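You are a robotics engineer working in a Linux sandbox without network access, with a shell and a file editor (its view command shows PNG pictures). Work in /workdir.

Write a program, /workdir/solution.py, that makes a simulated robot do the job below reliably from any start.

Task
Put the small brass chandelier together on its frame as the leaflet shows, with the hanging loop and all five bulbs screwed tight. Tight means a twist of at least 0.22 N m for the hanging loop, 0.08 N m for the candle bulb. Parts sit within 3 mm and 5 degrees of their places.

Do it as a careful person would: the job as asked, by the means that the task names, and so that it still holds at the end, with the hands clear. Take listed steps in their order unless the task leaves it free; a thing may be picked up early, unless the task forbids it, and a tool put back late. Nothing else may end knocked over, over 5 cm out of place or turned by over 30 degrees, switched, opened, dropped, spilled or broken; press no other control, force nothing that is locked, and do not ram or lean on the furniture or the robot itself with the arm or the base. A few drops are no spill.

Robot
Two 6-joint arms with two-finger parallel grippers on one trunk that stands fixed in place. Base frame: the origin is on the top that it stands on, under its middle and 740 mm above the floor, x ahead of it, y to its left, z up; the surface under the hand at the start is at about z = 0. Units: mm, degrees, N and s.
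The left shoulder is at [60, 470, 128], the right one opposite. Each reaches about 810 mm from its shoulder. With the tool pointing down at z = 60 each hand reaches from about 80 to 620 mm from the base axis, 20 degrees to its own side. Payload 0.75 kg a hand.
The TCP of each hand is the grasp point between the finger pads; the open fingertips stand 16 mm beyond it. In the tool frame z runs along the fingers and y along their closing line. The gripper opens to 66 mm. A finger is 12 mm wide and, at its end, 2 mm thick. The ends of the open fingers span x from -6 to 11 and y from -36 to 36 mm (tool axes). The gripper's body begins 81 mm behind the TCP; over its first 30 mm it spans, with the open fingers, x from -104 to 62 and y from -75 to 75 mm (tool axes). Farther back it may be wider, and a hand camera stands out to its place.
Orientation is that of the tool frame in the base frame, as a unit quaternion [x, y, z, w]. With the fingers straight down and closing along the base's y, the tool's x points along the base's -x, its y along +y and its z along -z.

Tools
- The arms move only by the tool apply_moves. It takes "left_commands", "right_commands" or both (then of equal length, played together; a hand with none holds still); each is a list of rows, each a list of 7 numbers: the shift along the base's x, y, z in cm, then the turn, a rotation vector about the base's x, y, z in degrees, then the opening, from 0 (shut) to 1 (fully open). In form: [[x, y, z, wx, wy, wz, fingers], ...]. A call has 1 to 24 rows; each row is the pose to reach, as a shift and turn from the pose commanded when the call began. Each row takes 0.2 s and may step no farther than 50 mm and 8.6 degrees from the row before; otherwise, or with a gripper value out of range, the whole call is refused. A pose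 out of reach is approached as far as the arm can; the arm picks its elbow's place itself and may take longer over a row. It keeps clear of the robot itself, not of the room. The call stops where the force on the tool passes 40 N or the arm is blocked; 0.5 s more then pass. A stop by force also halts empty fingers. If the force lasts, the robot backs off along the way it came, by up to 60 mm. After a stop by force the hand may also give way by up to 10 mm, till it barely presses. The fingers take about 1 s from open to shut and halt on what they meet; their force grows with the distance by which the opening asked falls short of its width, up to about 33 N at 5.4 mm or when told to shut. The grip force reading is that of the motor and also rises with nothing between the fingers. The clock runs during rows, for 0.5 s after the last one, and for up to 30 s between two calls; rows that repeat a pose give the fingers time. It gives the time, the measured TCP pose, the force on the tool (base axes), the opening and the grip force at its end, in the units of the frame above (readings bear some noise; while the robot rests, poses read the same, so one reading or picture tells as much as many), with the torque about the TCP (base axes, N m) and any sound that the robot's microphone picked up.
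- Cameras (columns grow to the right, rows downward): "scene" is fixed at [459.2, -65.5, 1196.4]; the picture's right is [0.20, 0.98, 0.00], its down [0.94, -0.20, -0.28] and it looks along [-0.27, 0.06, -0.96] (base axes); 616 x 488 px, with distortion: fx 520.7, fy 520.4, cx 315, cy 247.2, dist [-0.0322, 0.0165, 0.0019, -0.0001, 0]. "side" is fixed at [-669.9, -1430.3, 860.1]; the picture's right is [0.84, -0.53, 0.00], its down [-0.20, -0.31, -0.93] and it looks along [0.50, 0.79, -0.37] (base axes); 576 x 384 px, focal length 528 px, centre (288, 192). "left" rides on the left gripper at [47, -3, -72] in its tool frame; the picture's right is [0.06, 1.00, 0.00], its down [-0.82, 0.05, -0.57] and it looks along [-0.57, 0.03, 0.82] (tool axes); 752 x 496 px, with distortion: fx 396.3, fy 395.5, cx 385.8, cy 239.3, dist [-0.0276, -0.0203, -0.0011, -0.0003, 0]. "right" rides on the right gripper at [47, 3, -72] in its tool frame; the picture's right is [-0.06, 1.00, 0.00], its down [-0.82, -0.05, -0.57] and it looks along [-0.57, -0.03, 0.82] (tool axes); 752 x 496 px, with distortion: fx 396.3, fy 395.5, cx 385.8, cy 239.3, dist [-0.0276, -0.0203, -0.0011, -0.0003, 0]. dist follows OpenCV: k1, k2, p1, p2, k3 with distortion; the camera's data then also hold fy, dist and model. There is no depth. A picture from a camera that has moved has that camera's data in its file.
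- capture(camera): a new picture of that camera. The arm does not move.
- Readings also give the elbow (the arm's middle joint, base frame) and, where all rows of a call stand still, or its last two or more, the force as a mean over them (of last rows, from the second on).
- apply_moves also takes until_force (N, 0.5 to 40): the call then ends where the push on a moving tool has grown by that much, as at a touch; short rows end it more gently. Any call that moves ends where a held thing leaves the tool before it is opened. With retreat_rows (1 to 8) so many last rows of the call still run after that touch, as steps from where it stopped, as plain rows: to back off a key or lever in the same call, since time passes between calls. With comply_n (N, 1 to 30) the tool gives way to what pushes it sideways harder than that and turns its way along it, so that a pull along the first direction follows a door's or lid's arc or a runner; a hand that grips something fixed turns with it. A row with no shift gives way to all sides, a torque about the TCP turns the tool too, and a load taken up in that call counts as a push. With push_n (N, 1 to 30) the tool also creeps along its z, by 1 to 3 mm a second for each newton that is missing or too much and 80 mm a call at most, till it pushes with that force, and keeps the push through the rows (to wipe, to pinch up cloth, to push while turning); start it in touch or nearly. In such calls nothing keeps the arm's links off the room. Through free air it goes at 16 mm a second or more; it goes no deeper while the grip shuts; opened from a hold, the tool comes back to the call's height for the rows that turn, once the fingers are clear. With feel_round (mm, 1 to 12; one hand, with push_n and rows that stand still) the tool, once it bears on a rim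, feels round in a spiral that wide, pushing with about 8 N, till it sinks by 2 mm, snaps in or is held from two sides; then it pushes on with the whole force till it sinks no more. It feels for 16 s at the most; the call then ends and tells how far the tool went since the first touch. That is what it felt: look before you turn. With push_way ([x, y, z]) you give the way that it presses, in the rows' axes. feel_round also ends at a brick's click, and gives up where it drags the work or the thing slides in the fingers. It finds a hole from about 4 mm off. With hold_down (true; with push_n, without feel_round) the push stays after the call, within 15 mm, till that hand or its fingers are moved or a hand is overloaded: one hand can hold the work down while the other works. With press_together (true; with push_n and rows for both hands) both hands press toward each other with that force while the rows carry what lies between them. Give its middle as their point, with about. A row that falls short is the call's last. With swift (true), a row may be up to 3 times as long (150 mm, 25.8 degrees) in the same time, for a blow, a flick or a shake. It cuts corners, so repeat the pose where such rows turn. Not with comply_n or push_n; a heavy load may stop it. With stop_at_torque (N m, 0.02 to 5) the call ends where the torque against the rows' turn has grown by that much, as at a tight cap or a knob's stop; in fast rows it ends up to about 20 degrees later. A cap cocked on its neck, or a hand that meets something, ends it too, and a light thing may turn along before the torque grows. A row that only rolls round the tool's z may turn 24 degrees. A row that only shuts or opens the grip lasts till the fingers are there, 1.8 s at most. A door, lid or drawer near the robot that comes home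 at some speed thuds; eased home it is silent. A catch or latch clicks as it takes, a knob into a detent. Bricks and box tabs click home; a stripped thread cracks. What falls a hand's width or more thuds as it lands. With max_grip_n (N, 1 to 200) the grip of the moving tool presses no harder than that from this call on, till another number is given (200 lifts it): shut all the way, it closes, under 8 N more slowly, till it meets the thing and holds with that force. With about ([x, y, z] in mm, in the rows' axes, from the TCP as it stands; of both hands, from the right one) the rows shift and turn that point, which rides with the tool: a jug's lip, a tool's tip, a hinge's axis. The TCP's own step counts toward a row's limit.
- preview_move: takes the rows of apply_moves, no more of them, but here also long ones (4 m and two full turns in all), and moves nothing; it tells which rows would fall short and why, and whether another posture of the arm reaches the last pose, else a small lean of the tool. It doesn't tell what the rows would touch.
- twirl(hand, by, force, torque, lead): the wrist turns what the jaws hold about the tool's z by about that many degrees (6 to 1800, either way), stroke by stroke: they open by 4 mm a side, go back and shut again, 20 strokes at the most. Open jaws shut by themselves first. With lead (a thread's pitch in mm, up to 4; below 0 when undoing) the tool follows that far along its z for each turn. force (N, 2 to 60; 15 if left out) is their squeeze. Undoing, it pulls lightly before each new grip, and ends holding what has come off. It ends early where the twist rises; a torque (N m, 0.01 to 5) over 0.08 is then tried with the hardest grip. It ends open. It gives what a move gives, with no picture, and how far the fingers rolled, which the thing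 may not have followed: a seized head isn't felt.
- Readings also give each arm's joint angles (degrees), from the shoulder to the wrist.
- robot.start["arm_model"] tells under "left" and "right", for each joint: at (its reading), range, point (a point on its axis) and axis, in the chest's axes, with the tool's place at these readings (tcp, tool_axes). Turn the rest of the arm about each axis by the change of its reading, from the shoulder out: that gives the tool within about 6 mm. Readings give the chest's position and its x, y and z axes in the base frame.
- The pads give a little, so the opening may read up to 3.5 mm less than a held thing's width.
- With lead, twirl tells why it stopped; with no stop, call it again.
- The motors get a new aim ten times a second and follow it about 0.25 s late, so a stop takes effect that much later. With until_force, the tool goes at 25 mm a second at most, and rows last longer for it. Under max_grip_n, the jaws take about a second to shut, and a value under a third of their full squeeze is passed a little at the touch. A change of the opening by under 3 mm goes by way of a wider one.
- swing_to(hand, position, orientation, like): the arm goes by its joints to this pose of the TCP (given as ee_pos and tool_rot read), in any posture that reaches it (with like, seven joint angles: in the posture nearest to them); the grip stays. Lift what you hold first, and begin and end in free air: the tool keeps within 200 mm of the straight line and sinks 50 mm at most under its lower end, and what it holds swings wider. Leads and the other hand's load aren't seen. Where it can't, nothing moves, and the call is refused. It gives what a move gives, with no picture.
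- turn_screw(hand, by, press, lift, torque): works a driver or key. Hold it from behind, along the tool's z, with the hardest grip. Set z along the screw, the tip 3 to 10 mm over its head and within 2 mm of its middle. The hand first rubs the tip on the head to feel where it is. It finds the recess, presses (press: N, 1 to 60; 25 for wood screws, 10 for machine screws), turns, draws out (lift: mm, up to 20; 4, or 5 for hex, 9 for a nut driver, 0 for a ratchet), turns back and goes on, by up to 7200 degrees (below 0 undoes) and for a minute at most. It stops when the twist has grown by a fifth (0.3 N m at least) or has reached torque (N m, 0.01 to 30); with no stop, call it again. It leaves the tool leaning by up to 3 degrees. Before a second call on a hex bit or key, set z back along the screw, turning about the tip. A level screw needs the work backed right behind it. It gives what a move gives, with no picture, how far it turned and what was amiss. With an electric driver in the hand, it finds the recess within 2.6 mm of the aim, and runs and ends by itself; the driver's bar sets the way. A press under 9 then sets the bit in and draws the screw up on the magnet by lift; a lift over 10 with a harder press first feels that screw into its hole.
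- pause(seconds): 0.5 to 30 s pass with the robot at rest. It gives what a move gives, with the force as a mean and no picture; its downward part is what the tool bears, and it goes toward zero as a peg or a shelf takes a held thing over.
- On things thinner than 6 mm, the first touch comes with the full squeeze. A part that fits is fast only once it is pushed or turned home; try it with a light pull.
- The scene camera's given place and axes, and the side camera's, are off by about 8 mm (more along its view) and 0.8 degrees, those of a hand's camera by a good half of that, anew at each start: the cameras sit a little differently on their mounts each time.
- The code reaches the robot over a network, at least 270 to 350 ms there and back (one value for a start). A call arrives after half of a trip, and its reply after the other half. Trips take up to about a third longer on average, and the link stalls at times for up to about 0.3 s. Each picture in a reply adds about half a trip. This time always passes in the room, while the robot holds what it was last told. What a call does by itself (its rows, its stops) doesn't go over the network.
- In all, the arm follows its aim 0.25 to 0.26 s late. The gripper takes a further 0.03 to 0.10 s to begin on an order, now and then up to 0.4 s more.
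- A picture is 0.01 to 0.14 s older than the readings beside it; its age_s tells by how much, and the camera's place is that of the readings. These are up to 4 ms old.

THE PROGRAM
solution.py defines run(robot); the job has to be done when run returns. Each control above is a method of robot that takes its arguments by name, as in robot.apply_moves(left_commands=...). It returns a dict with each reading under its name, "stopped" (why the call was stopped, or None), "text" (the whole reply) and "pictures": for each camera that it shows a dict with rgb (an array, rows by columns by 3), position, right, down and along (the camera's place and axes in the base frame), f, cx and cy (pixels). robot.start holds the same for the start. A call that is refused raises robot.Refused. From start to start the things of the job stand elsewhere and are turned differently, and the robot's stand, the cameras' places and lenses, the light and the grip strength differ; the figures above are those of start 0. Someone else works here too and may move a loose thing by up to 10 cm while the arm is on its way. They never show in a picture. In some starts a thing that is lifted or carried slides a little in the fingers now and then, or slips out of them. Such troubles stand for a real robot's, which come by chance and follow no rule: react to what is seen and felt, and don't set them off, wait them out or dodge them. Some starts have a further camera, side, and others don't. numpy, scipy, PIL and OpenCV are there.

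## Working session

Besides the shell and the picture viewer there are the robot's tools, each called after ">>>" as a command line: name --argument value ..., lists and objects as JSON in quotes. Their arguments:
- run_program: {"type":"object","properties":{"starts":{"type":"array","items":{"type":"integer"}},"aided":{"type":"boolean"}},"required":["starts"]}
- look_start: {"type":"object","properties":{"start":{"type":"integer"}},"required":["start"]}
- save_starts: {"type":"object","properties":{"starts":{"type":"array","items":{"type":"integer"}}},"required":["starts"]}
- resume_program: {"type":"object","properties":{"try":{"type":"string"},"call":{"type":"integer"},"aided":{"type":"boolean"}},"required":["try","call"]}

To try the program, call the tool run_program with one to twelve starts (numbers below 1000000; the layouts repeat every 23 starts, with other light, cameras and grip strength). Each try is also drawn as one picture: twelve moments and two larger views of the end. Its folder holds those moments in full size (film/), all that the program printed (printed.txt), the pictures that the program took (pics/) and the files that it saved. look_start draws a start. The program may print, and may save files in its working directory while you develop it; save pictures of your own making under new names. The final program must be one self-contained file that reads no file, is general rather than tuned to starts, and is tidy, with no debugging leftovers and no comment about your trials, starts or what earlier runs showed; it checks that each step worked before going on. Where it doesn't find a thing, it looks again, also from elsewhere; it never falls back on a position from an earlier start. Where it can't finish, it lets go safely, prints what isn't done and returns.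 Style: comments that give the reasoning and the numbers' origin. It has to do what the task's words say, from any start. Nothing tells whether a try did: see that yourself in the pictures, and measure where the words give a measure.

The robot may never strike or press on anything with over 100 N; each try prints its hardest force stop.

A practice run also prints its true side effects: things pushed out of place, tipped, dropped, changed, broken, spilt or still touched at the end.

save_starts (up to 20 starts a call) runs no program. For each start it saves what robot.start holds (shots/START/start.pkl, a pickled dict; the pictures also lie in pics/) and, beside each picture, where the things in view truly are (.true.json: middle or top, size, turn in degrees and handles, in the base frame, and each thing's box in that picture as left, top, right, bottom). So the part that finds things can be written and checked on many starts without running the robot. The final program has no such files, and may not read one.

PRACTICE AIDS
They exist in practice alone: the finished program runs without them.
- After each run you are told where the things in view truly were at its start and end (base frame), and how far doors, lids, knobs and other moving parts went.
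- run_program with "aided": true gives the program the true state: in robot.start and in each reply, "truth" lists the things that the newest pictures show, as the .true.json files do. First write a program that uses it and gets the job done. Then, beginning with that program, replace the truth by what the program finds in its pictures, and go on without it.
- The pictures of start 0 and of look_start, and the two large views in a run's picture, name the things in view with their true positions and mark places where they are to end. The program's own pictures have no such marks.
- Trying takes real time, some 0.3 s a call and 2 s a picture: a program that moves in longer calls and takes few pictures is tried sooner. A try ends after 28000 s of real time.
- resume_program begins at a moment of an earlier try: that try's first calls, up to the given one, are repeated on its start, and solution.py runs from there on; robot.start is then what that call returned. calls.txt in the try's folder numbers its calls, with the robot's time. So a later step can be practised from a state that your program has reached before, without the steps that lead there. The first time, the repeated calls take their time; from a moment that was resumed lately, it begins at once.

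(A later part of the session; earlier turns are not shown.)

```bash
cd /workdir; cat src/10_math.py src/20_kin.py src/30_shapes.py src/40_vision.py; cat w/mk.py
```

```text
import copy
from collections import namedtuple

import numpy as np
import cv2
from scipy.optimize import least_squares
from scipy.sparse.csgraph import dijkstra
from scipy.spatial import ConvexHull, cKDTree
from scipy.spatial.transform import Rotation

HANDS = ("left", "right")
UP = np.array([0.0, 0.0, 1.0])


class Trouble(Exception):
    """A step did not work out."""


class Stuck(Trouble):
    """Trying the step again would not help."""


class Lost(Trouble):
    """A part is not where it was thought to be."""

    def __init__(self, thing):
        super().__init__(f"the {thing.kind} is not where it was")
        self.thing = thing


# ---------------------------------------------------------------- geometry
# Lengths are in mm and angles in degrees. A pose is a 4 x 4 matrix.

def unit(v):
    return v / np.maximum(np.linalg.norm(v, axis=-1, keepdims=True), 1e-9)


def pose(at=(0, 0, 0), turn=(0, 0, 0)):
    """Pose from a place and a rotation vector."""
    T = np.eye(4)
    T[:3, :3] = cv2.Rodrigues(np.radians(np.asarray(turn, float)))[0]
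    T[:3, 3] = at
    return T


def spin(axis, angle):
    """Turn about x, y or z (axis 0, 1, 2); an array of angles gives an array of poses."""
    angle = np.radians(angle)
    T = np.zeros(np.shape(angle) + (4, 4))
    i, j = (axis + 1) % 3, (axis + 2) % 3
    T[..., axis, axis] = T[..., 3, 3] = 1
    T[..., i, i] = T[..., j, j] = np.cos(angle)
    T[..., j, i] = np.sin(angle)
    T[..., i, j] = -np.sin(angle)
    return T


def inv(T):
    return np.linalg.inv(T)


def put(T, points):
    """Points given in the frame(s) T, in the outer frame."""
    return points @ np.swapaxes(T[..., :3, :3], -1, -2) + T[..., None, :3, 3]


def between(A, B):
    """Shift and rotation vector, in the outer axes, that take pose A to pose B."""
    turn = Rotation.from_matrix(B[:3, :3] @ A[:3, :3].T).as_rotvec(degrees=True)
    return np.r_[B[:3, 3] - A[:3, 3], turn]


def moved(T, step):
    """The pose T after such a shift and turn."""
    out = pose(turn=step[3:]) @ T
    out[:3, 3] = T[:3, 3] + step[:3]
    return out


def angle_between(a, b):
    return np.degrees(np.arccos(np.clip(unit(a) @ unit(b), -1, 1)))


# -------------------------------------------------------------- kinematics
# Link lengths and joint ranges as robot.start["arm_model"] gives them.

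SHOULDER = {"left": np.array([60.0, 470.0, 128.0]), "right": np.array([60.0, -470.0, 128.0])}
ELBOW = np.array([59.5, 0.0, 300.0])
FOREARM, TOOL = 300.0, 199.8
JOINT_AXES = (2, 1, 1, 2, 1, 2)
JOINT_STEPS = [pose(v) for v in ([0, 0, 0], ELBOW, [0, 0, FOREARM], [0, 0, 0], [0, 0, 0], [0, 0, TOOL])]
# The ranges less a few degrees. The elbow stays 12 degrees short of straight (11) and the wrist
# bent by 15, since small errors of the tool grow into large joint moves at those two places.
JOINT_LOW = np.array([-170, -98, 23, -170, 15, -170])
JOINT_HIGH = np.array([170, 67, 172, 170, 123, 170])
NO_ERROR = np.zeros(17)


def links(hand, q, error=NO_ERROR):
    """Poses at shoulder, elbow, wrist (three) and tool for joint angles q (..., 6).

    error: shift (3) and lean (2) of the arm's foot, then the zero error of each joint (6)."""
    T = pose(SHOULDER[hand] + error[:3], [error[3], error[4], 0])
    out = []
    for j in range(6):
        T = T @ spin(JOINT_AXES[j], q[..., j] + error[5 + j]) @ JOINT_STEPS[j]
        out.append(T)
    return out


def forward(hand, q, error=NO_ERROR):
    return links(hand, q, error)[-1]


def inverse(hand, T, error=NO_ERROR):
    """Joint angles, elbow up, for tool poses T (..., 4, 4). Out of reach, the elbow is straight."""
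    T = inv(pose(SHOULDER[hand] + error[:3], [error[3], error[4], 0])) @ T
    x, y, z = np.moveaxis(T[..., :3, 3] - TOOL * T[..., :3, 2], -1, 0)
    upper, crook = np.linalg.norm(ELBOW), np.arctan2(ELBOW[0], ELBOW[2])
    bend = np.arccos(np.clip((x * x + y * y + z * z - upper ** 2 - FOREARM ** 2) / (2 * upper * FOREARM), -1, 1))
    lift = np.arctan2(np.hypot(x, y), z) - np.arctan2(FOREARM * np.sin(bend), upper + FOREARM * np.cos(bend))
    q = np.degrees([np.arctan2(y, x), lift - crook, bend + crook])
    M = np.swapaxes(spin(2, q[0]) @ spin(1, q[1] + q[2]), -1, -2) @ T
    wrist = np.degrees([np.arctan2(M[..., 1, 2], M[..., 0, 2]), np.arccos(np.clip(M[..., 2, 2], -1, 1)),
                        np.arctan2(M[..., 2, 1], -M[..., 2, 0])])
    return np.stack([*q, *wrist], -1) - error[5:11]


def jacobian(hand, q):
    """Shift (mm) and turn (degrees) of the tool for a degree of each joint."""
    T = forward(hand, q)
    return np.array([between(T, U) * 100 for U in forward(hand, q + 0.01 * np.eye(6))]).T


def read_joints(hand, reply):
    """The readings count the left arm's three roll joints the other way round."""
    q = np.delete(np.array(reply[hand + "_joint angles"], float), 2)
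    return q * ([-1, 1, 1, -1, 1, -1] if hand == "left" else 1)


def read_pose(hand, reply):
    return pose(reply[hand + "_ee_pos"], Rotation.from_quat(reply[hand + "_tool_rot"]).as_rotvec(degrees=True))


# ------------------------------------------------------------------ shapes
# A shape is a list of pieces. Each piece gives its outline as seen from an eye (points, their
# tangents and outward normals), tells which points it hides, and has a skin of points for
# keeping the arms clear of it.

def along(path, step):
    """Points about step apart on a polyline, with its direction there."""
    path = np.asarray(path, float)
    run = np.r_[0, np.cumsum(np.linalg.norm(np.diff(path, axis=0), axis=1))]
    count = max(1, round(run[-1] / step))
    s = (np.arange(count) + 0.5) * run[-1] / count
    leg = np.searchsorted(run, s) - 1
    way = unit(path[leg + 1] - path[leg])
    return path[leg] + way * (s - run[leg])[:, None], way


def round_about(rz, phi):
    return np.c_[rz[:, 0] * np.cos(phi), rz[:, 0] * np.sin(phi), rz[:, 1]]


class Lathe:
    """A turned piece. Its profile (radius, height) runs from the bottom round the outside to the
    top; rims are the corners of the profile that show as an edge even inside the outline."""

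    def __init__(self, profile, rims=(), at=(0, 0, 0)):
        self.at = np.array(at, float)
        self.profile = p = np.array(profile, float)
        self.wall, self.slope = along(p, 1.0)
        way = unit(np.diff(p, axis=0))
        self.normals = np.c_[way[:, 1], -way[:, 0]]
        bulging = [i for i in range(1, len(p) - 1) if way[i] @ self.normals[i - 1] < 0 or i in rims]
        self.corner, self.phi = np.vstack([[(i, a) for a in np.arange(0, 2 * np.pi, 1 / p[i, 0])] for i in bulging]).T
        self.corner = self.corner.astype(int)
        self.rim = np.isin(self.corner, rims)
        rings = [(r, z, a) for r, z in along(p, 3.0)[0] for a in np.arange(0, 2 * np.pi, 3 / max(r, 1))]
        self.skin = round_about(np.array(rings), np.array(rings)[:, 2]) + self.at

    def outline(self, eye):
        x, y, height = eye - self.at
        far, side = np.hypot(x, y), np.arctan2(y, x)
        # On the wall: the two lines where the line of sight grazes it.
        normal = np.c_[self.slope[:, 1], -self.slope[:, 0]]
        cos = (normal * (self.wall - [0, height])).sum(1) / np.maximum(normal[:, 0] * far, 1e-9)
        k = np.flatnonzero(abs(cos) < 1)
        phi = side + np.r_[np.arccos(cos[k]), -np.arccos(cos[k])]
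        k = np.r_[k, k]
        wall = [round_about(v[k], phi) for v in (self.wall, self.slope, normal)]
        # On a corner: where one of its two faces is turned to the eye, or on a rim both.
        at, below, above = self.profile[self.corner], self.normals[self.corner - 1], self.normals[self.corner]
        sight = np.c_[far * np.cos(self.phi), np.full(len(at), height)] - at
        faces = ((below * sight).sum(1) > 0).astype(int) + ((above * sight).sum(1) > 0)
        k = (faces == 1) | (self.rim & (faces == 2))
        phi = side + self.phi[k]
        ring = [round_about(at[k], phi), np.c_[-np.sin(phi), np.cos(phi), 0 * phi],
                round_about(unit(below + above)[k], phi)]
        out = np.concatenate([np.stack(wall, 1), np.stack(ring, 1)])
        out[:, 0] += self.at
        return out

    def hides(self, points, eye):
        r, z = self.profile[:self.profile[:, 1].argmax() + 1].T
        z = np.maximum.accumulate(z) + 1e-6 * np.arange(len(z))
        p, way = points - self.at, unit(eye - points) + 1e-9
        # Only the stretch of each ray inside the piece's bounding cylinder is sampled.
        a, b = (way[:, :2] ** 2).sum(1), (p * way)[:, :2].sum(1)
        root = np.sqrt(np.maximum(b * b - a * ((p[:, :2] ** 2).sum(1) - r.max() ** 2), 0))
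        ends = np.sort((z[[0, -1]] - p[:, 2:]) / way[:, 2:])
        first = np.max([(-b - root) / a, ends[:, 0], 0 * a + 0.5], 0)
        last = np.min([(-b + root) / a, ends[:, 1], np.linalg.norm(eye - points, axis=1)], 0)
        hidden = last > first
        t = first[hidden] + np.linspace(0.03, 0.999, 20)[:, None] * (last - first)[hidden]
        x, y, height = np.moveaxis(p[hidden] + t[..., None] * way[hidden], -1, 0)
        hidden[hidden] = (np.hypot(x, y) < np.interp(height, z, r)).any(0)
        return hidden


class Tube:
    """A bent rod."""

    def __init__(self, path, radius):
        self.radius = radius
        self.core, self.way = along(path, 1.0)
        self.beads = self.core[::max(2, int(radius))]
        self.skin = (self.beads[:, None] + radius * np.r_[np.eye(3), -np.eye(3)]).reshape(-1, 3)

    def outline(self, eye):
        normal = unit(np.cross(self.way, self.core - eye))
        return np.concatenate([np.stack([self.core + self.radius * n, self.way, n], 1) for n in (normal, -normal)])

    def hides(self, points, eye):
        sight, beads = points - eye, self.beads - eye
        depth = unit(sight) @ beads.T
        miss = (beads ** 2).sum(1) - depth ** 2
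        return ((miss < (0.9 * self.radius) ** 2) & (depth < np.linalg.norm(sight, axis=1)[:, None])).any(1)


class Block:
    """A convex solid, of which the edges along the given paths of corners show."""

    def __init__(self, corners, *paths):
        corners = np.array(corners, float)
        hull = ConvexHull(corners)
        self.planes = hull.equations
        self.core, self.way = np.concatenate([along(corners[list(path)], 1.0) for path in paths], axis=1)
        self.out = unit(self.core - corners.mean(0))
        self.skin = np.vstack([along([p, q], 5.0)[0] for a, b, c in corners[hull.simplices]
                               for p, q in np.linspace([a, a + 0.1], [b, c], int(np.linalg.norm([b - a, c - a]) / 6))])

    def outline(self, eye):
        return np.stack([self.core, self.way, self.out], 1)

    def hides(self, points, eye):
        start, end = (v @ self.planes[:, :3].T + self.planes[:, 3] for v in (points, eye))
        cut = start / (start - end + 1e-9)
        return np.where(start > end, cut, 0).max(1).clip(0) < np.where(start < end, cut, 1).min(1).clip(None, 1)


class Shape:
    def __init__(self, *pieces):
        self.pieces = pieces
        self.skin = np.vstack([piece.skin for piece in pieces])
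        self.middle = (self.skin.min(0) + self.skin.max(0)) / 2
        self.size = np.linalg.norm(self.skin - self.middle, axis=1).max()

    def hides(self, T, points, eye):
        """Which points, given in the outer frame, the shape at T hides from the eye."""
        points, eye = put(inv(T), points), put(inv(T), eye[None])[0]
        near = np.linalg.norm(np.cross(unit(points - eye), self.middle - eye), axis=1) < self.size + 2
        if near.any():
            near[near] = np.any([piece.hides(points[near], eye) for piece in self.pieces], 0)
        return near


# All sizes below were measured by fitting these outlines to pictures from many sides.
# The origin of each shape is the middle of its foot.
SOCKET_CIRCLE, SOCKET_TOP, CUP_TOP, STEM_TOP, HUB_TOP = 148.0, 151.5, 93.0, 201.9, 86.3
SOCKETS = [spin(2, 180 - 72 * k) @ pose([SOCKET_CIRCLE, 0, 0]) for k in range(5)]
BRANCH = [(30.5, 0, 77.1), (42.5, 0, 93), (52.3, 0, 96.2), (69.1, 0, 97.1), (74, 0, 89.6), (89.2, 0, 41),
          (105.5, 0, 28.7), (120.1, 0, 27.2), (137, 0, 36.5), (145.7, 0, 52.5), (148.9, 0, 77.4)]
FRAME = Shape(
    Lathe([(0, 1.4), (44.2, 1.4), (44.2, 5.2), (0, 5.2)]),
    Lathe([(0, 16.2), (14.7, 20.3), (27.2, 30.6), (33.4, 41.8), (30.5, 53.3), (22.2, 59.4), (0, 59.4)]),
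    Lathe([(0, 67.8), (30.7, 67.8), (30.7, 81.9), (21.5, HUB_TOP), (0, HUB_TOP)]),
    Lathe([(0, HUB_TOP), (4.9, HUB_TOP), (4.9, 199.3), (4.1, STEM_TOP), (0, STEM_TOP)]),
    *[piece for S in SOCKETS for piece in (
        Tube(put(S @ pose([-SOCKET_CIRCLE, 0, 0]), np.array(BRANCH)), 3.8),
        Lathe([(0, 77.1), (10.7, 77.1), (31.6, 81.5), (31.6, 82), (0, 82)], at=S[:3, 3]),
        Lathe([(0, 81.8), (6, 81.8), (10.8, 87.4), (14.1, 92), (0, 92)], rims=[3], at=S[:3, 3]),
        Lathe([(0, CUP_TOP), (9, CUP_TOP), (9, 149.5), (7.6, SOCKET_TOP), (0, SOCKET_TOP)], at=S[:3, 3]))])
RING = np.array([(15.45 * np.cos(a), 0, 33.9 + 15.45 * np.sin(a)) for a in np.linspace(0, 2 * np.pi, 41)])
SHAPES = {
    "column": Shape(Lathe([(0, 0), (19.9, 0), (19.6, 0.4), (16.6, 3.1), (14.5, 6), (13.8, 9), (14.4, 12.5),
                           (18.6, 16.5), (21.4, 21), (22.4, 25.5), (22.7, 29.5), (21.5, 34.5), (17.7, 43.5),
                           (13.8, 53.5), (11.7, 61.5), (10.2, 67.5), (9.7, 73.5), (10.6, 78.5), (12.9, 81.7),
                           (5.4, 81.7), (5.4, 70), (0, 70)], rims=[18, 19])),
    "crown": Shape(Lathe([(0, 0), (14.3, 0), (12, 2.5), (11.1, 6), (14.7, 8.8), (19, 11), (24.9, 13.5), (25.7, 16.5),
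                          (25.7, 19.1), (22, 21.3), (14, 22.9), (5.4, 23.4), (5.4, 12), (0, 12)], rims=[11])),
    "loop": Shape(Lathe([(0, 0), (12.9, 0), (11.7, 6.5), (9.9, 13.2), (4.5, 20), (0, 20)], rims=[3]), Tube(RING, 3.3)),
    "sleeve": Shape(Lathe([(0, 0), (12.05, 0), (12.05, 57.4), (10, 57.4), (10, 45), (0, 45)], rims=[2, 3])),
    "bulb": Shape(Lathe([(0, 0), (2.5, 0), (6, 3.5), (6, 14), (9.1, 14), (11.1, 21), (12.3, 25), (15.3, 32), (16.8, 39),
                         (17.1, 46), (16.7, 54), (14.3, 63), (11.5, 71), (8, 79), (3, 87.7), (0, 87.7)])),
    # An A3 sheet that leans back on a stand, and the board in which the bulbs stand.
    "leaflet": Shape(Block([(-210, -96, 2), (210, -96, 2), (210, 55, 265), (-210, 55, 265), (-210, 96, 0),
                            (210, 96, 0)], (0, 1, 2, 3, 0))),
    "holder": Shape(Block([(x, y, z) for z in (0, 22) for x, y in ((-90, -57.5), (90, -57.5), (90, 57.5), (-90, 57.5))],
                          (0, 1, 2, 3, 0), (4, 5, 6, 7, 4))),
}


# ------------------------------------------------------------------ vision
# Things are found and measured by laying their outlines over the edges in a picture. That needs
# no fixed colours or brightness, which differ from camera to camera.

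# Corners of one finger (tool axes; y counts outward from its pad).
FINGER = np.array([(x, y, z) for z, xs, ys in ((17, (-3, 8), (0, 3)), (-30, (-23, 20), (3, 18)),
                                               (-52, (-33, 28), (4, 27)), (-66, (-26, 22), (4, 27)))
                   for x in xs for y in ys], float)


def camera_pose(shot):
    """The camera's pose as the robot gives it."""
    axes = np.array([shot["right"], shot["down"], shot["along"]], float).T
    return pose(shot["position"], Rotation.from_matrix(axes).as_rotvec(degrees=True))


def sample(image, pixels):
    at = pixels.astype(np.float32)
    return cv2.remap(image, at[..., 0], at[..., 1], cv2.INTER_LINEAR)


class Picture:
    def __init__(self, shot):
        self.given = self.T = camera_pose(shot)
        self.arm = None
        self.focal = np.array([shot["f"], shot.get("fy") or shot["f"]])
        self.centre = np.array([shot["cx"], shot["cy"]])
        self.dist = np.zeros(5) if shot.get("dist") is None else np.array(shot["dist"], float)
        # The root evens out grain and contrast between light and shade. Colour differences are
        # weighted up, as they mark the edge of a thing better than its shading does.
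        r, g, b = np.moveaxis(cv2.GaussianBlur(16 * np.sqrt(shot["rgb"] + np.float32(4)), (0, 0), 0.7), -1, 0)
        self.tones = np.dstack([(r + g + b) / 3, 2.5 * (r - g), 1.5 * (g - b)])
        self.free = np.pad(np.ones(np.array(r.shape) - 8, np.float32), 4)
        self.grains = {}

    def bare(self):
        """The same without its pixels."""
        out = copy.copy(self)
        out.tones = out.free = out.grains = None
        return out

    def twin(self):
        """The same, to blank more of it."""
        out = copy.copy(self)
        out.free, out.grains = self.free.copy(), {}
        return out

    @property
    def eye(self):
        return self.T[:3, 3]

    def project(self, points):
        T = self.T.astype(points.dtype)
        x, y, depth = (T[:3, :3].T @ (points.reshape(-1, 3) - T[:3, 3]).T).reshape(3, *points.shape[:-1])
        # The lens model folds back far outside the picture, so points out there are pinned.
        x, y = np.clip([x, y] / np.maximum(depth, 1e-3), -1.2, 1.2)
        k1, k2, p1, p2, k3, fx, fy, cx, cy = map(float, [*self.dist, *self.focal, *self.centre])
        r2 = x * x + y * y
        scale = 1 + r2 * (k1 + r2 * (k2 + r2 * k3)) + 2 * (p1 * y + p2 * x)
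        return np.stack([(x * scale + p2 * r2) * fx + cx, (y * scale + p1 * r2) * fy + cy], -1)

    def blank(self, points, margin):
        """Leaves out the part of the picture that a convex thing with these corners covers."""
        p = (points - self.eye) @ self.T[:3, :3]
        hull = cv2.convexHull((p[:, :2] / np.maximum(p[:, 2:], 2) * self.focal + self.centre).astype(np.int32))
        cv2.fillPoly(self.free, [hull], 0)
        cv2.polylines(self.free, [hull], True, 0, 2 * margin + 1)
        self.grains = {}

    def blank_balls(self, middles, radii):
        """The same for a set of balls."""
        x, y, depth = ((middles - self.eye) @ self.T[:3, :3]).T
        radii = np.broadcast_to(radii, depth.shape)
        ahead = 1.2 * depth > np.max([abs(x), abs(y), radii], 0)
        for pixel, radius in zip(self.project(middles[ahead]), (radii / depth)[ahead] * self.focal[0]):
            cv2.circle(self.free, (int(pixel[0]), int(pixel[1])), int(radius) + 2, 0, -1)

    def shows(self, points):
        return sample(self.free, self.project(points).reshape(-1, points.shape[-2], 2)).reshape(points.shape[:-1]) > 0.9

    def grain(self, blur):
        """Edge direction at each pixel as (cos, sin) of twice its angle, near length 1 on a clear edge."""
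        if blur not in self.grains:
            smooth = cv2.GaussianBlur(self.tones, (0, 0), 0.8)
            gx, gy = cv2.Sobel(smooth, -1, 1, 0) / 8, cv2.Sobel(smooth, -1, 0, 1) / 8
            field = np.dstack([(gx * gx - gy * gy).sum(2), 2 * (gx * gy).sum(2)])
            field *= (self.free / (np.linalg.norm(field, axis=2) + 16))[..., None]
            self.grains[blur] = cv2.GaussianBlur(field, (0, 0), blur)
        return self.grains[blur]

    def outline(self, shape, T, others=(), spacing=4):
        """Points of the shape's outline that nothing hides, at least spacing pixels apart, and their tangents."""
        eye = put(inv(T), self.eye[None])[0]
        lines = np.concatenate([piece.outline(eye) for piece in shape.pieces])
        sight = lines[:, 0] - eye
        run = np.cumsum(np.linalg.norm(np.cross(lines[:, 1], sight), axis=1) / (sight ** 2).sum(1)) * self.focal[0]
        lines = lines[np.diff(run // spacing, prepend=0) > 0] @ T[:3, :3].T
        lines[:, 0] += T[:3, 3]
        for other, U in [(shape, T), *others]:
            lines = lines[~other.hides(U, lines[:, 0] + 0.4 * lines[:, 2], self.eye)]
        return lines[:, 0], lines[:, 1]

    def crossing(self, points, tangents):
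        """Pixels of outline points, and the direction across the outline there."""
        pixels = self.project(points)
        way = unit(self.project(points + 0.2 * tangents) - pixels)
        return pixels, way[..., ::-1] * [1, -1]

    def edges(self, pixels, across, reach):
        """How far across from each pixel the likeliest edge lies, and how strong it is."""
        s = np.arange(-reach - 1, reach + 1.1, 0.5)
        line = pixels[:, None] + s[:, None] * across[:, None]
        tones = sum(sample(self.tones, line + side * across[:, None, ::-1] * [1, -1]) for side in (-1.2, 0, 1.2)) / 3
        change = np.linalg.norm(tones[:, 2:] - tones[:, :-2], axis=2) * (sample(self.free, line)[:, 1:-1] > 0.9)
        a, b, c, s = change[:, :-2], change[:, 1:-1], change[:, 2:], s[2:-2]
        peaks = b * ((b >= a) & (b > c))
        best = np.arange(len(b)), (peaks * np.exp(-(s / reach) ** 2)).argmax(1)
        between_samples = 0.25 * (a - c)[best] / np.minimum((a - 2 * b + c)[best], -1e-6)
        return s[best[1]] + np.clip(between_samples, -0.5, 0.5), peaks[best]


def match(picture, shape, T, tries, blur, others=()):
    """How well the edges follow the shape at each of the poses tries (all near T), and how much
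    of its outline is in view there; both are 1 at the most."""
    points, tangents = picture.outline(shape, T, others, spacing=max(3, 2 * blur))
    if len(points) < 5:
        return np.zeros((2, len(tries)))
    few = slice(0, None, len(points) // 150 + 1)
    x, y = picture.crossing(points[few], tangents[few])[1].T
    pixels = picture.project(put(tries.astype(np.float32), put(inv(T), points[few]).astype(np.float32)))
    grain = sample(picture.grain(blur), pixels).reshape(len(tries), -1)
    return grain @ np.c_[x * x - y * y, 2 * x * y].ravel() / len(x), sample(picture.free, pixels).mean(1)


class Fit:
    """Moves a shape from the pose T till its outline lies on the edges in all the pictures.

    spread: how far (3 shifts, 3 turns; in the axes of pivot and about it) it may lie from guess.
    reaches: how many pixels to either side each round looks for an edge."""

    def __init__(self, pictures, shape, T, pivot, spread, reaches, others=(), guess=None):
        guess = T if guess is None else guess
        step = between(np.eye(4), inv(pivot) @ T @ inv(guess) @ pivot)
        for reach in reaches:
            self.T = pivot @ pose(step[:3], step[3:]) @ inv(pivot) @ guess
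            self.sureness = np.diag(1 / np.square(spread, dtype=float))
            pull = -self.sureness @ step
            self.seen = self.hits = 0
            for picture in pictures:
                points, tangents = picture.outline(shape, self.T, others)
                if len(points) == 0:
                    continue
                free = picture.shows(points)
                if not free.any():
                    continue
                points = points[free]
                pixels, across = picture.crossing(points, tangents[free])
                off, strength = picture.edges(pixels, across, reach)
                shift = np.stack([((picture.project(points + 0.1 * axis) - pixels) * across).sum(1) * 10
                                  for axis in pivot[:3, :3].T], 1)
                slope = np.c_[shift, np.radians(np.cross(put(inv(pivot), points) - step[:3], shift))]
                # Faint edges count little, and so do those that disagree with the rest. Neighbouring
                # points err together, so each is trusted to 2 pixels only.
                weight = np.clip((strength - 2) / 8, 0, 1) / (1 + (off / max(0.7, reach / 4)) ** 2) ** 2 / 4
                self.sureness += slope.T @ (slope * weight[:, None])
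                pull += slope.T @ (weight * off)
                self.seen += len(points)
                self.hits += int(((abs(off) < 1.2) & (strength > 3)).sum())
            step = step + np.linalg.solve(self.sureness, pull)
        self.T = pivot @ pose(step[:3], step[3:]) @ inv(pivot) @ guess
        self.share = self.hits / max(self.seen, 1)


def grid(*axes):
    return np.stack(np.meshgrid(*axes, indexing="ij"), -1).reshape(-1, len(axes))


def span(half, step):
    return np.arange(-round(half / step), round(half / step) + 1) * step


def poses(steps):
    """Poses from rows of a shift and a rotation vector."""
    T = np.tile(np.eye(4), (len(steps), 1, 1))
    T[:, :3, :3], T[:, :3, 3] = Rotation.from_rotvec(steps[:, 3:], degrees=True).as_matrix(), steps[:, :3]
    return T

# mk.py [experiment.py|-] [state.pkl]  : debug build ; mk.py final : tidy build
import sys,glob,json,pickle,numpy as np
src=''.join(open(f).read() for f in sorted(glob.glob('/workdir/src/[0-9]*.py')))
if sys.argv[1:]==['final']:
    out=''.join(l for l in src.splitlines(True) if '#DBG' not in l)
else:
    S=json.loads(json.dumps(pickle.load(open(sys.argv[2],'rb')),default=lambda a:a.tolist())) if len(sys.argv)>2 else None
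    out=src+'\n'+open('/workdir/w/xl2.py').read()+f'STATE={S!r}\n'+(open(sys.argv[1]).read() if sys.argv[1:] and sys.argv[1]!='-' else '')
    if S: print('resume at',S['n'])
open('/workdir/solution.py','w').write(out); compile(out,'solution.py','exec')
```

```bash
cd /workdir; export OMP_NUM_THREADS=1; python3 w/mk.py; cat /tmp/t3.py; cat w/xl2.py; (time timeout 550 python3 /tmp/t3.py $(seq 0 22)) 2>&1 | tail -90
```

```text
import sys; sys.path.insert(0,'/workdir/w')
from fake import *
import dev; dev.note=lambda *a,**k: print('  ',*[round(x,2) if isinstance(x,float) else x for x in a])
# plans all grips and strokes on the true layouts
for st in map(int,sys.argv[1:]):
    s=Job(Fake(st)); s.frame=pose([350 if st in(9,12) else 300,10,0]); s.floor=0
    for t in truth(st):
        k=NAMES.get(t['name'],t['name'].split()[-1]); c=np.array(t['centre']); yaw=t.get('yaw',t.get('turn'))
        if abs(c[1])>540 or k not in SHAPES: continue
        if t.get('tilt',0)>45: T=pose([c[0],c[1],12],[0,0,yaw])@spin(1,90)@pose([0,0,-29])
        else: T=pose([c[0],c[1],8 if k=='bulb' else 0],[0,0,yaw])
        s.things.append(Thing(k,T))
    print(st,s.missing()); t0=time.time()
    for pl in s.places()[:3]:
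        try:
            w=s.choose_grip(pl) or s.choose_shift(pl)[0]; t=w[1]; t.place=pl; pl.thing=t; t.T=pl.seat
            if pl.kind in THREADS: s.choose_stroke(pl)
        except Trouble as e: print('  !!!!',pl.name,e)
    print('time',time.time()-t0)
import pickle,time as _time
np.set_printoptions(precision=1,suppress=True,linewidth=220)
np.set_printoptions(legacy='1.25')
NAMES={'brass column':'column','brass crown':'crown','candle sleeve':'sleeve','candle bulb':'bulb','hanging loop':'loop','leaflet':'leaflet','bulb holder':'holder'}
LOG=[]; KEPT=[]; SPY=[None]
def _f(x):
    if isinstance(x,(float,np.floating)): return str(round(float(x),2))
    if isinstance(x,tuple): return '('+' '.join(map(_f,x))+')'
    return str(x)
def note(*a,picture=None,T=None,thing=None):
    s=SPY[0]; txt=' '.join(map(_f,a)); tag=''
    if picture is not None:
        KEPT.append(dict(tag=txt,hand=picture.arm.hand,n=s.n,shot=picture.shot,T=picture.T,given=picture.given,tool=picture.T@inv(picture.arm.lens(picture.arm.error)),width=picture.arm.width,fit=T,kind=thing.kind if thing else 'frame')); tag=f'[k{len(KEPT)-1}]'
    if thing is not None and s.truth:
        c=put(T,thing.shape.middle[None])[0]; L=[t for t in s.truth if NAMES.get(t['name'])==thing.kind]
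        if L: t=min(L,key=lambda t:np.linalg.norm(t['centre']-c)); tag+=f" est-truth {c-t['centre']} tilt {t['tilt']}"
    print(s.n,txt,tag)
_develop=Arm.develop
def _dev(self,shot):
    p=_develop(self,shot); p.shot=SPY[0].shots; return p
Arm.develop=_dev
_run=globals().get('run')
def run(robot):
    t0=_time.process_time()
    try: (globals().get('xrun') or _run)(Spy(robot))
    finally: pickle.dump(LOG,open('log.pkl','wb')); pickle.dump(KEPT,open('kept.pkl','wb')); print('cpu',round(_time.process_time()-t0),'calls',SPY[0].n)
class Spy:
    def __init__(s,robot): s.r=robot; s.start=robot.start; s.Refused=robot.Refused; s.n=0; s.shots=0; s.truth=robot.start.get('truth'); SPY[0]=s
    def __getattr__(s,name):
        def f(**kw):
            s.n+=1; r=getattr(s.r,name)(**kw); s.shots+=name=='capture'
            LOG.append(dict(n=s.n,name=name,kw=kw,r={k:v for k,v in r.items() if k!='pictures'}))
            if name=='capture': s.truth=r.get('truth')
            if r.get('stopped'): print('  STOP',s.n,r['stopped'][:200])
            for l in r['text'].split('\n'):
                if not l.startswith(('time','left_','right_','chest','left joints','right joints','stops so far','stopped')) and name!='capture': print('  TEXT',s.n,l[:200])
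            return r
        return f
def resume(sp,cls,fx=300):
    P={h:sp.r.capture(camera=h)['pictures'][h] for h in HANDS}; sp.start=dict(sp.r.pause(seconds=.5),pictures=P)
    s=cls(sp); s.frame=s.first_frame=np.array(STATE.get('frame',pose([fx,10,0]))); s.frame_fixed=True; s.floor=0; sp.n=STATE['n']+3
    for k,T,H in STATE['things']: t=Thing(k,np.array(T)); t.in_hand=None if H is None else np.array(H); s.things.append(t)
    for i,a in enumerate(s.arms):
        a.error=np.array(STATE['err'][i]); a.view=a.develop(P[a.hand])
        if 'aim' in STATE:
            a.aim=np.array(STATE['aim'][i]); a.opening=STATE['opening'][i]; a.held=None if STATE['held'][i] is None else s.things[STATE['held'][i]]
    s.margin=lambda a:20
    s.sight_frame=lambda p:True
    return s
def dump(s,name):
    pickle.dump(dict(frame=s.frame.tolist(),err=[a.error.tolist() for a in s.arms],things=[(t.kind,t.T.tolist(),None if t.in_hand is None else t.in_hand.tolist()) for t in s.things],n=s.robot.n,
      aim=[a.aim.tolist() for a in s.arms],opening=[a.opening for a in s.arms],held=[s.things.index(a.held) if a.held else None for a in s.arms]),open(name+'.pkl','wb')); print('MARK',name,s.robot.n)
def truth_of(s,arm,kind,near):
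    arm.picture(); L=[t for t in s.robot.truth or [] if NAMES.get(t['name'])==kind]
    if L: t=min(L,key=lambda t:np.linalg.norm(t['centre']-near)); print('   truth',{k:v for k,v in t.items() if k not in('box','name','size')})
def park(s,a):
    sg=1 if a.hand=='left' else -1
    s.travel(a,a.joints_for(pose([200,sg*330,330])@hand_pose(-sg*45,25)))
    stroke 157.5 right 135.0 45
time 3.8148415088653564
9 {}
   GRIP column left [260. 141.   0.] up 1.0 pitch 40.0 depth 6.0 score 42.01
   GRIP crown left [473. 241.   0.] up 1.0 pitch 35.0 depth 6.0 score 35.58
   GRIP hanging loop left [266. 457.   0.] up 1.0 pitch 35.0 depth -10.0 score 38.65
    stroke 157.5 left 15.0 50
time 3.3676483631134033
10 {}
   GRIP column left [393. 228.   0.] up 1.0 pitch 45.0 depth 6.0 score 42.87
   GRIP crown left [361. 346.   0.] up 1.0 pitch 35.0 depth 6.0 score 35.58
   GRIP hanging loop left [363. 468.   0.] up 1.0 pitch 45.0 depth -10.0 score 42.63
    stroke 157.5 right 135.0 45
time 3.9563968181610107
11 {}
   GRIP column left [383. 213.   0.] up 1.0 pitch 45.0 depth 6.0 score 42.87
   GRIP crown left [344. 333.   0.] up 1.0 pitch 35.0 depth 6.0 score 35.58
   GRIP hanging loop left [330. 418.   0.] up 1.0 pitch 45.0 depth -10.0 score 42.63
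    stroke 157.5 right 135.0 45
time 3.3890531063079834
12 {}
   GRIP column left [355. 242.   0.] up 1.0 pitch 45.0 depth 6.0 score 42.87
   GRIP crown left [470. 293.   0.] up 1.0 pitch 35.0 depth 6.0 score 35.58
   GRIP hanging loop left [336. 340.   0.] up 1.0 pitch 45.0 depth -10.0 score 43.0
    stroke 150.0 left 15.0 45
time 2.863121271133423
13 {}
   GRIP column left [399. 141.   0.] up 1.0 pitch 45.0 depth 6.0 score 40.03
   GRIP crown left [357. 280.   0.] up 1.0 pitch 35.0 depth 6.0 score 35.58
   GRIP hanging loop left [401. 438.   0.] up 1.0 pitch 45.0 depth -10.0 score 42.63
    stroke 157.5 right 135.0 45
time 4.7911577224731445
14 {}
   GRIP column left [410. 265.   0.] up 1.0 pitch 45.0 depth 6.0 score 42.87
   GRIP crown left [377. 369.   0.] up 1.0 pitch 35.0 depth 6.0 score 35.58
   GRIP hanging loop left [311. 449.   0.] up 1.0 pitch 45.0 depth -10.0 score 42.48
    stroke 157.5 right 135.0 45
time 6.049991130828857
15 {}
   GRIP column left [253. 203.   0.] up 1.0 pitch 45.0 depth 6.0 score 41.3
   GRIP crown left [362. 287.   0.] up 1.0 pitch 35.0 depth 6.0 score 35.58
   GRIP hanging loop left [249. 420.   0.] up 1.0 pitch 30.0 depth -10.0 score 36.01
    stroke 172.5 left 15.0 45
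time 5.989681720733643
16 {}
   GRIP column left [384. 239.   0.] up 1.0 pitch 45.0 depth 6.0 score 42.87
   GRIP crown left [407. 341.   0.] up 1.0 pitch 35.0 depth 6.0 score 35.58
   GRIP hanging loop left [328. 435.   0.] up 1.0 pitch 45.0 depth -10.0 score 42.63
    stroke 157.5 right 135.0 45
time 3.9916224479675293
17 {}
   GRIP column left [236. 203.   0.] up 1.0 pitch 45.0 depth 6.0 score 41.88
   GRIP crown left [316. 345.   0.] up 1.0 pitch 35.0 depth 6.0 score 35.58
   GRIP hanging loop left [253. 431.   0.] up 1.0 pitch 40.0 depth -10.0 score 41.59
    stroke 157.5 right 135.0 45
time 4.323749542236328
18 {}
   GRIP column left [401. 170.   0.] up 1.0 pitch 45.0 depth 6.0 score 42.87
   GRIP crown left [411. 323.   0.] up 1.0 pitch 35.0 depth 6.0 score 35.58
   GRIP hanging loop left [233. 472.   0.] up 1.0 pitch 30.0 depth -10.0 score 38.44
    stroke 157.5 right 135.0 45
time 3.8564600944519043
19 {}
   GRIP column left [375. 201.   0.] up 1.0 pitch 45.0 depth 6.0 score 42.87
   GRIP crown left [425. 351.   0.] up 1.0 pitch 35.0 depth 6.0 score 35.58
   GRIP hanging loop left [354. 463.   0.] up 1.0 pitch 45.0 depth -10.0 score 42.63
    stroke 157.5 right 135.0 45
time 4.443737268447876
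20 {}
   GRIP column left [364. 227.   0.] up 1.0 pitch 45.0 depth 6.0 score 42.87
   GRIP crown left [382. 383.   0.] up 1.0 pitch 35.0 depth 6.0 score 35.58
   GRIP hanging loop left [231. 438.   0.] up 1.0 pitch 40.0 depth -10.0 score 36.33
    stroke 157.5 right 135.0 45
time 3.9925506114959717
21 {}
   GRIP column left [345. 213.   0.] up 1.0 pitch 40.0 depth 6.0 score 42.01
   GRIP crown left [379. 370.   0.] up 1.0 pitch 35.0 depth 6.0 score 35.58
   GRIP hanging loop left [247. 447.   0.] up 1.0 pitch 30.0 depth -10.0 score 36.09
    stroke 157.5 right 135.0 45
time 4.380565643310547
22 {}
   GRIP column left [357. 156.   0.] up 1.0 pitch 45.0 depth 6.0 score 42.87
   GRIP crown left [461. 263.   0.] up 1.0 pitch 35.0 depth 6.0 score 35.58
   GRIP hanging loop left [277. 430.   0.] up 1.0 pitch 35.0 depth -10.0 score 41.2
    stroke 157.5 right 135.0 45
time 3.9342870712280273

real	1m51.715s
user	1m48.538s
sys	0m3.026s
```

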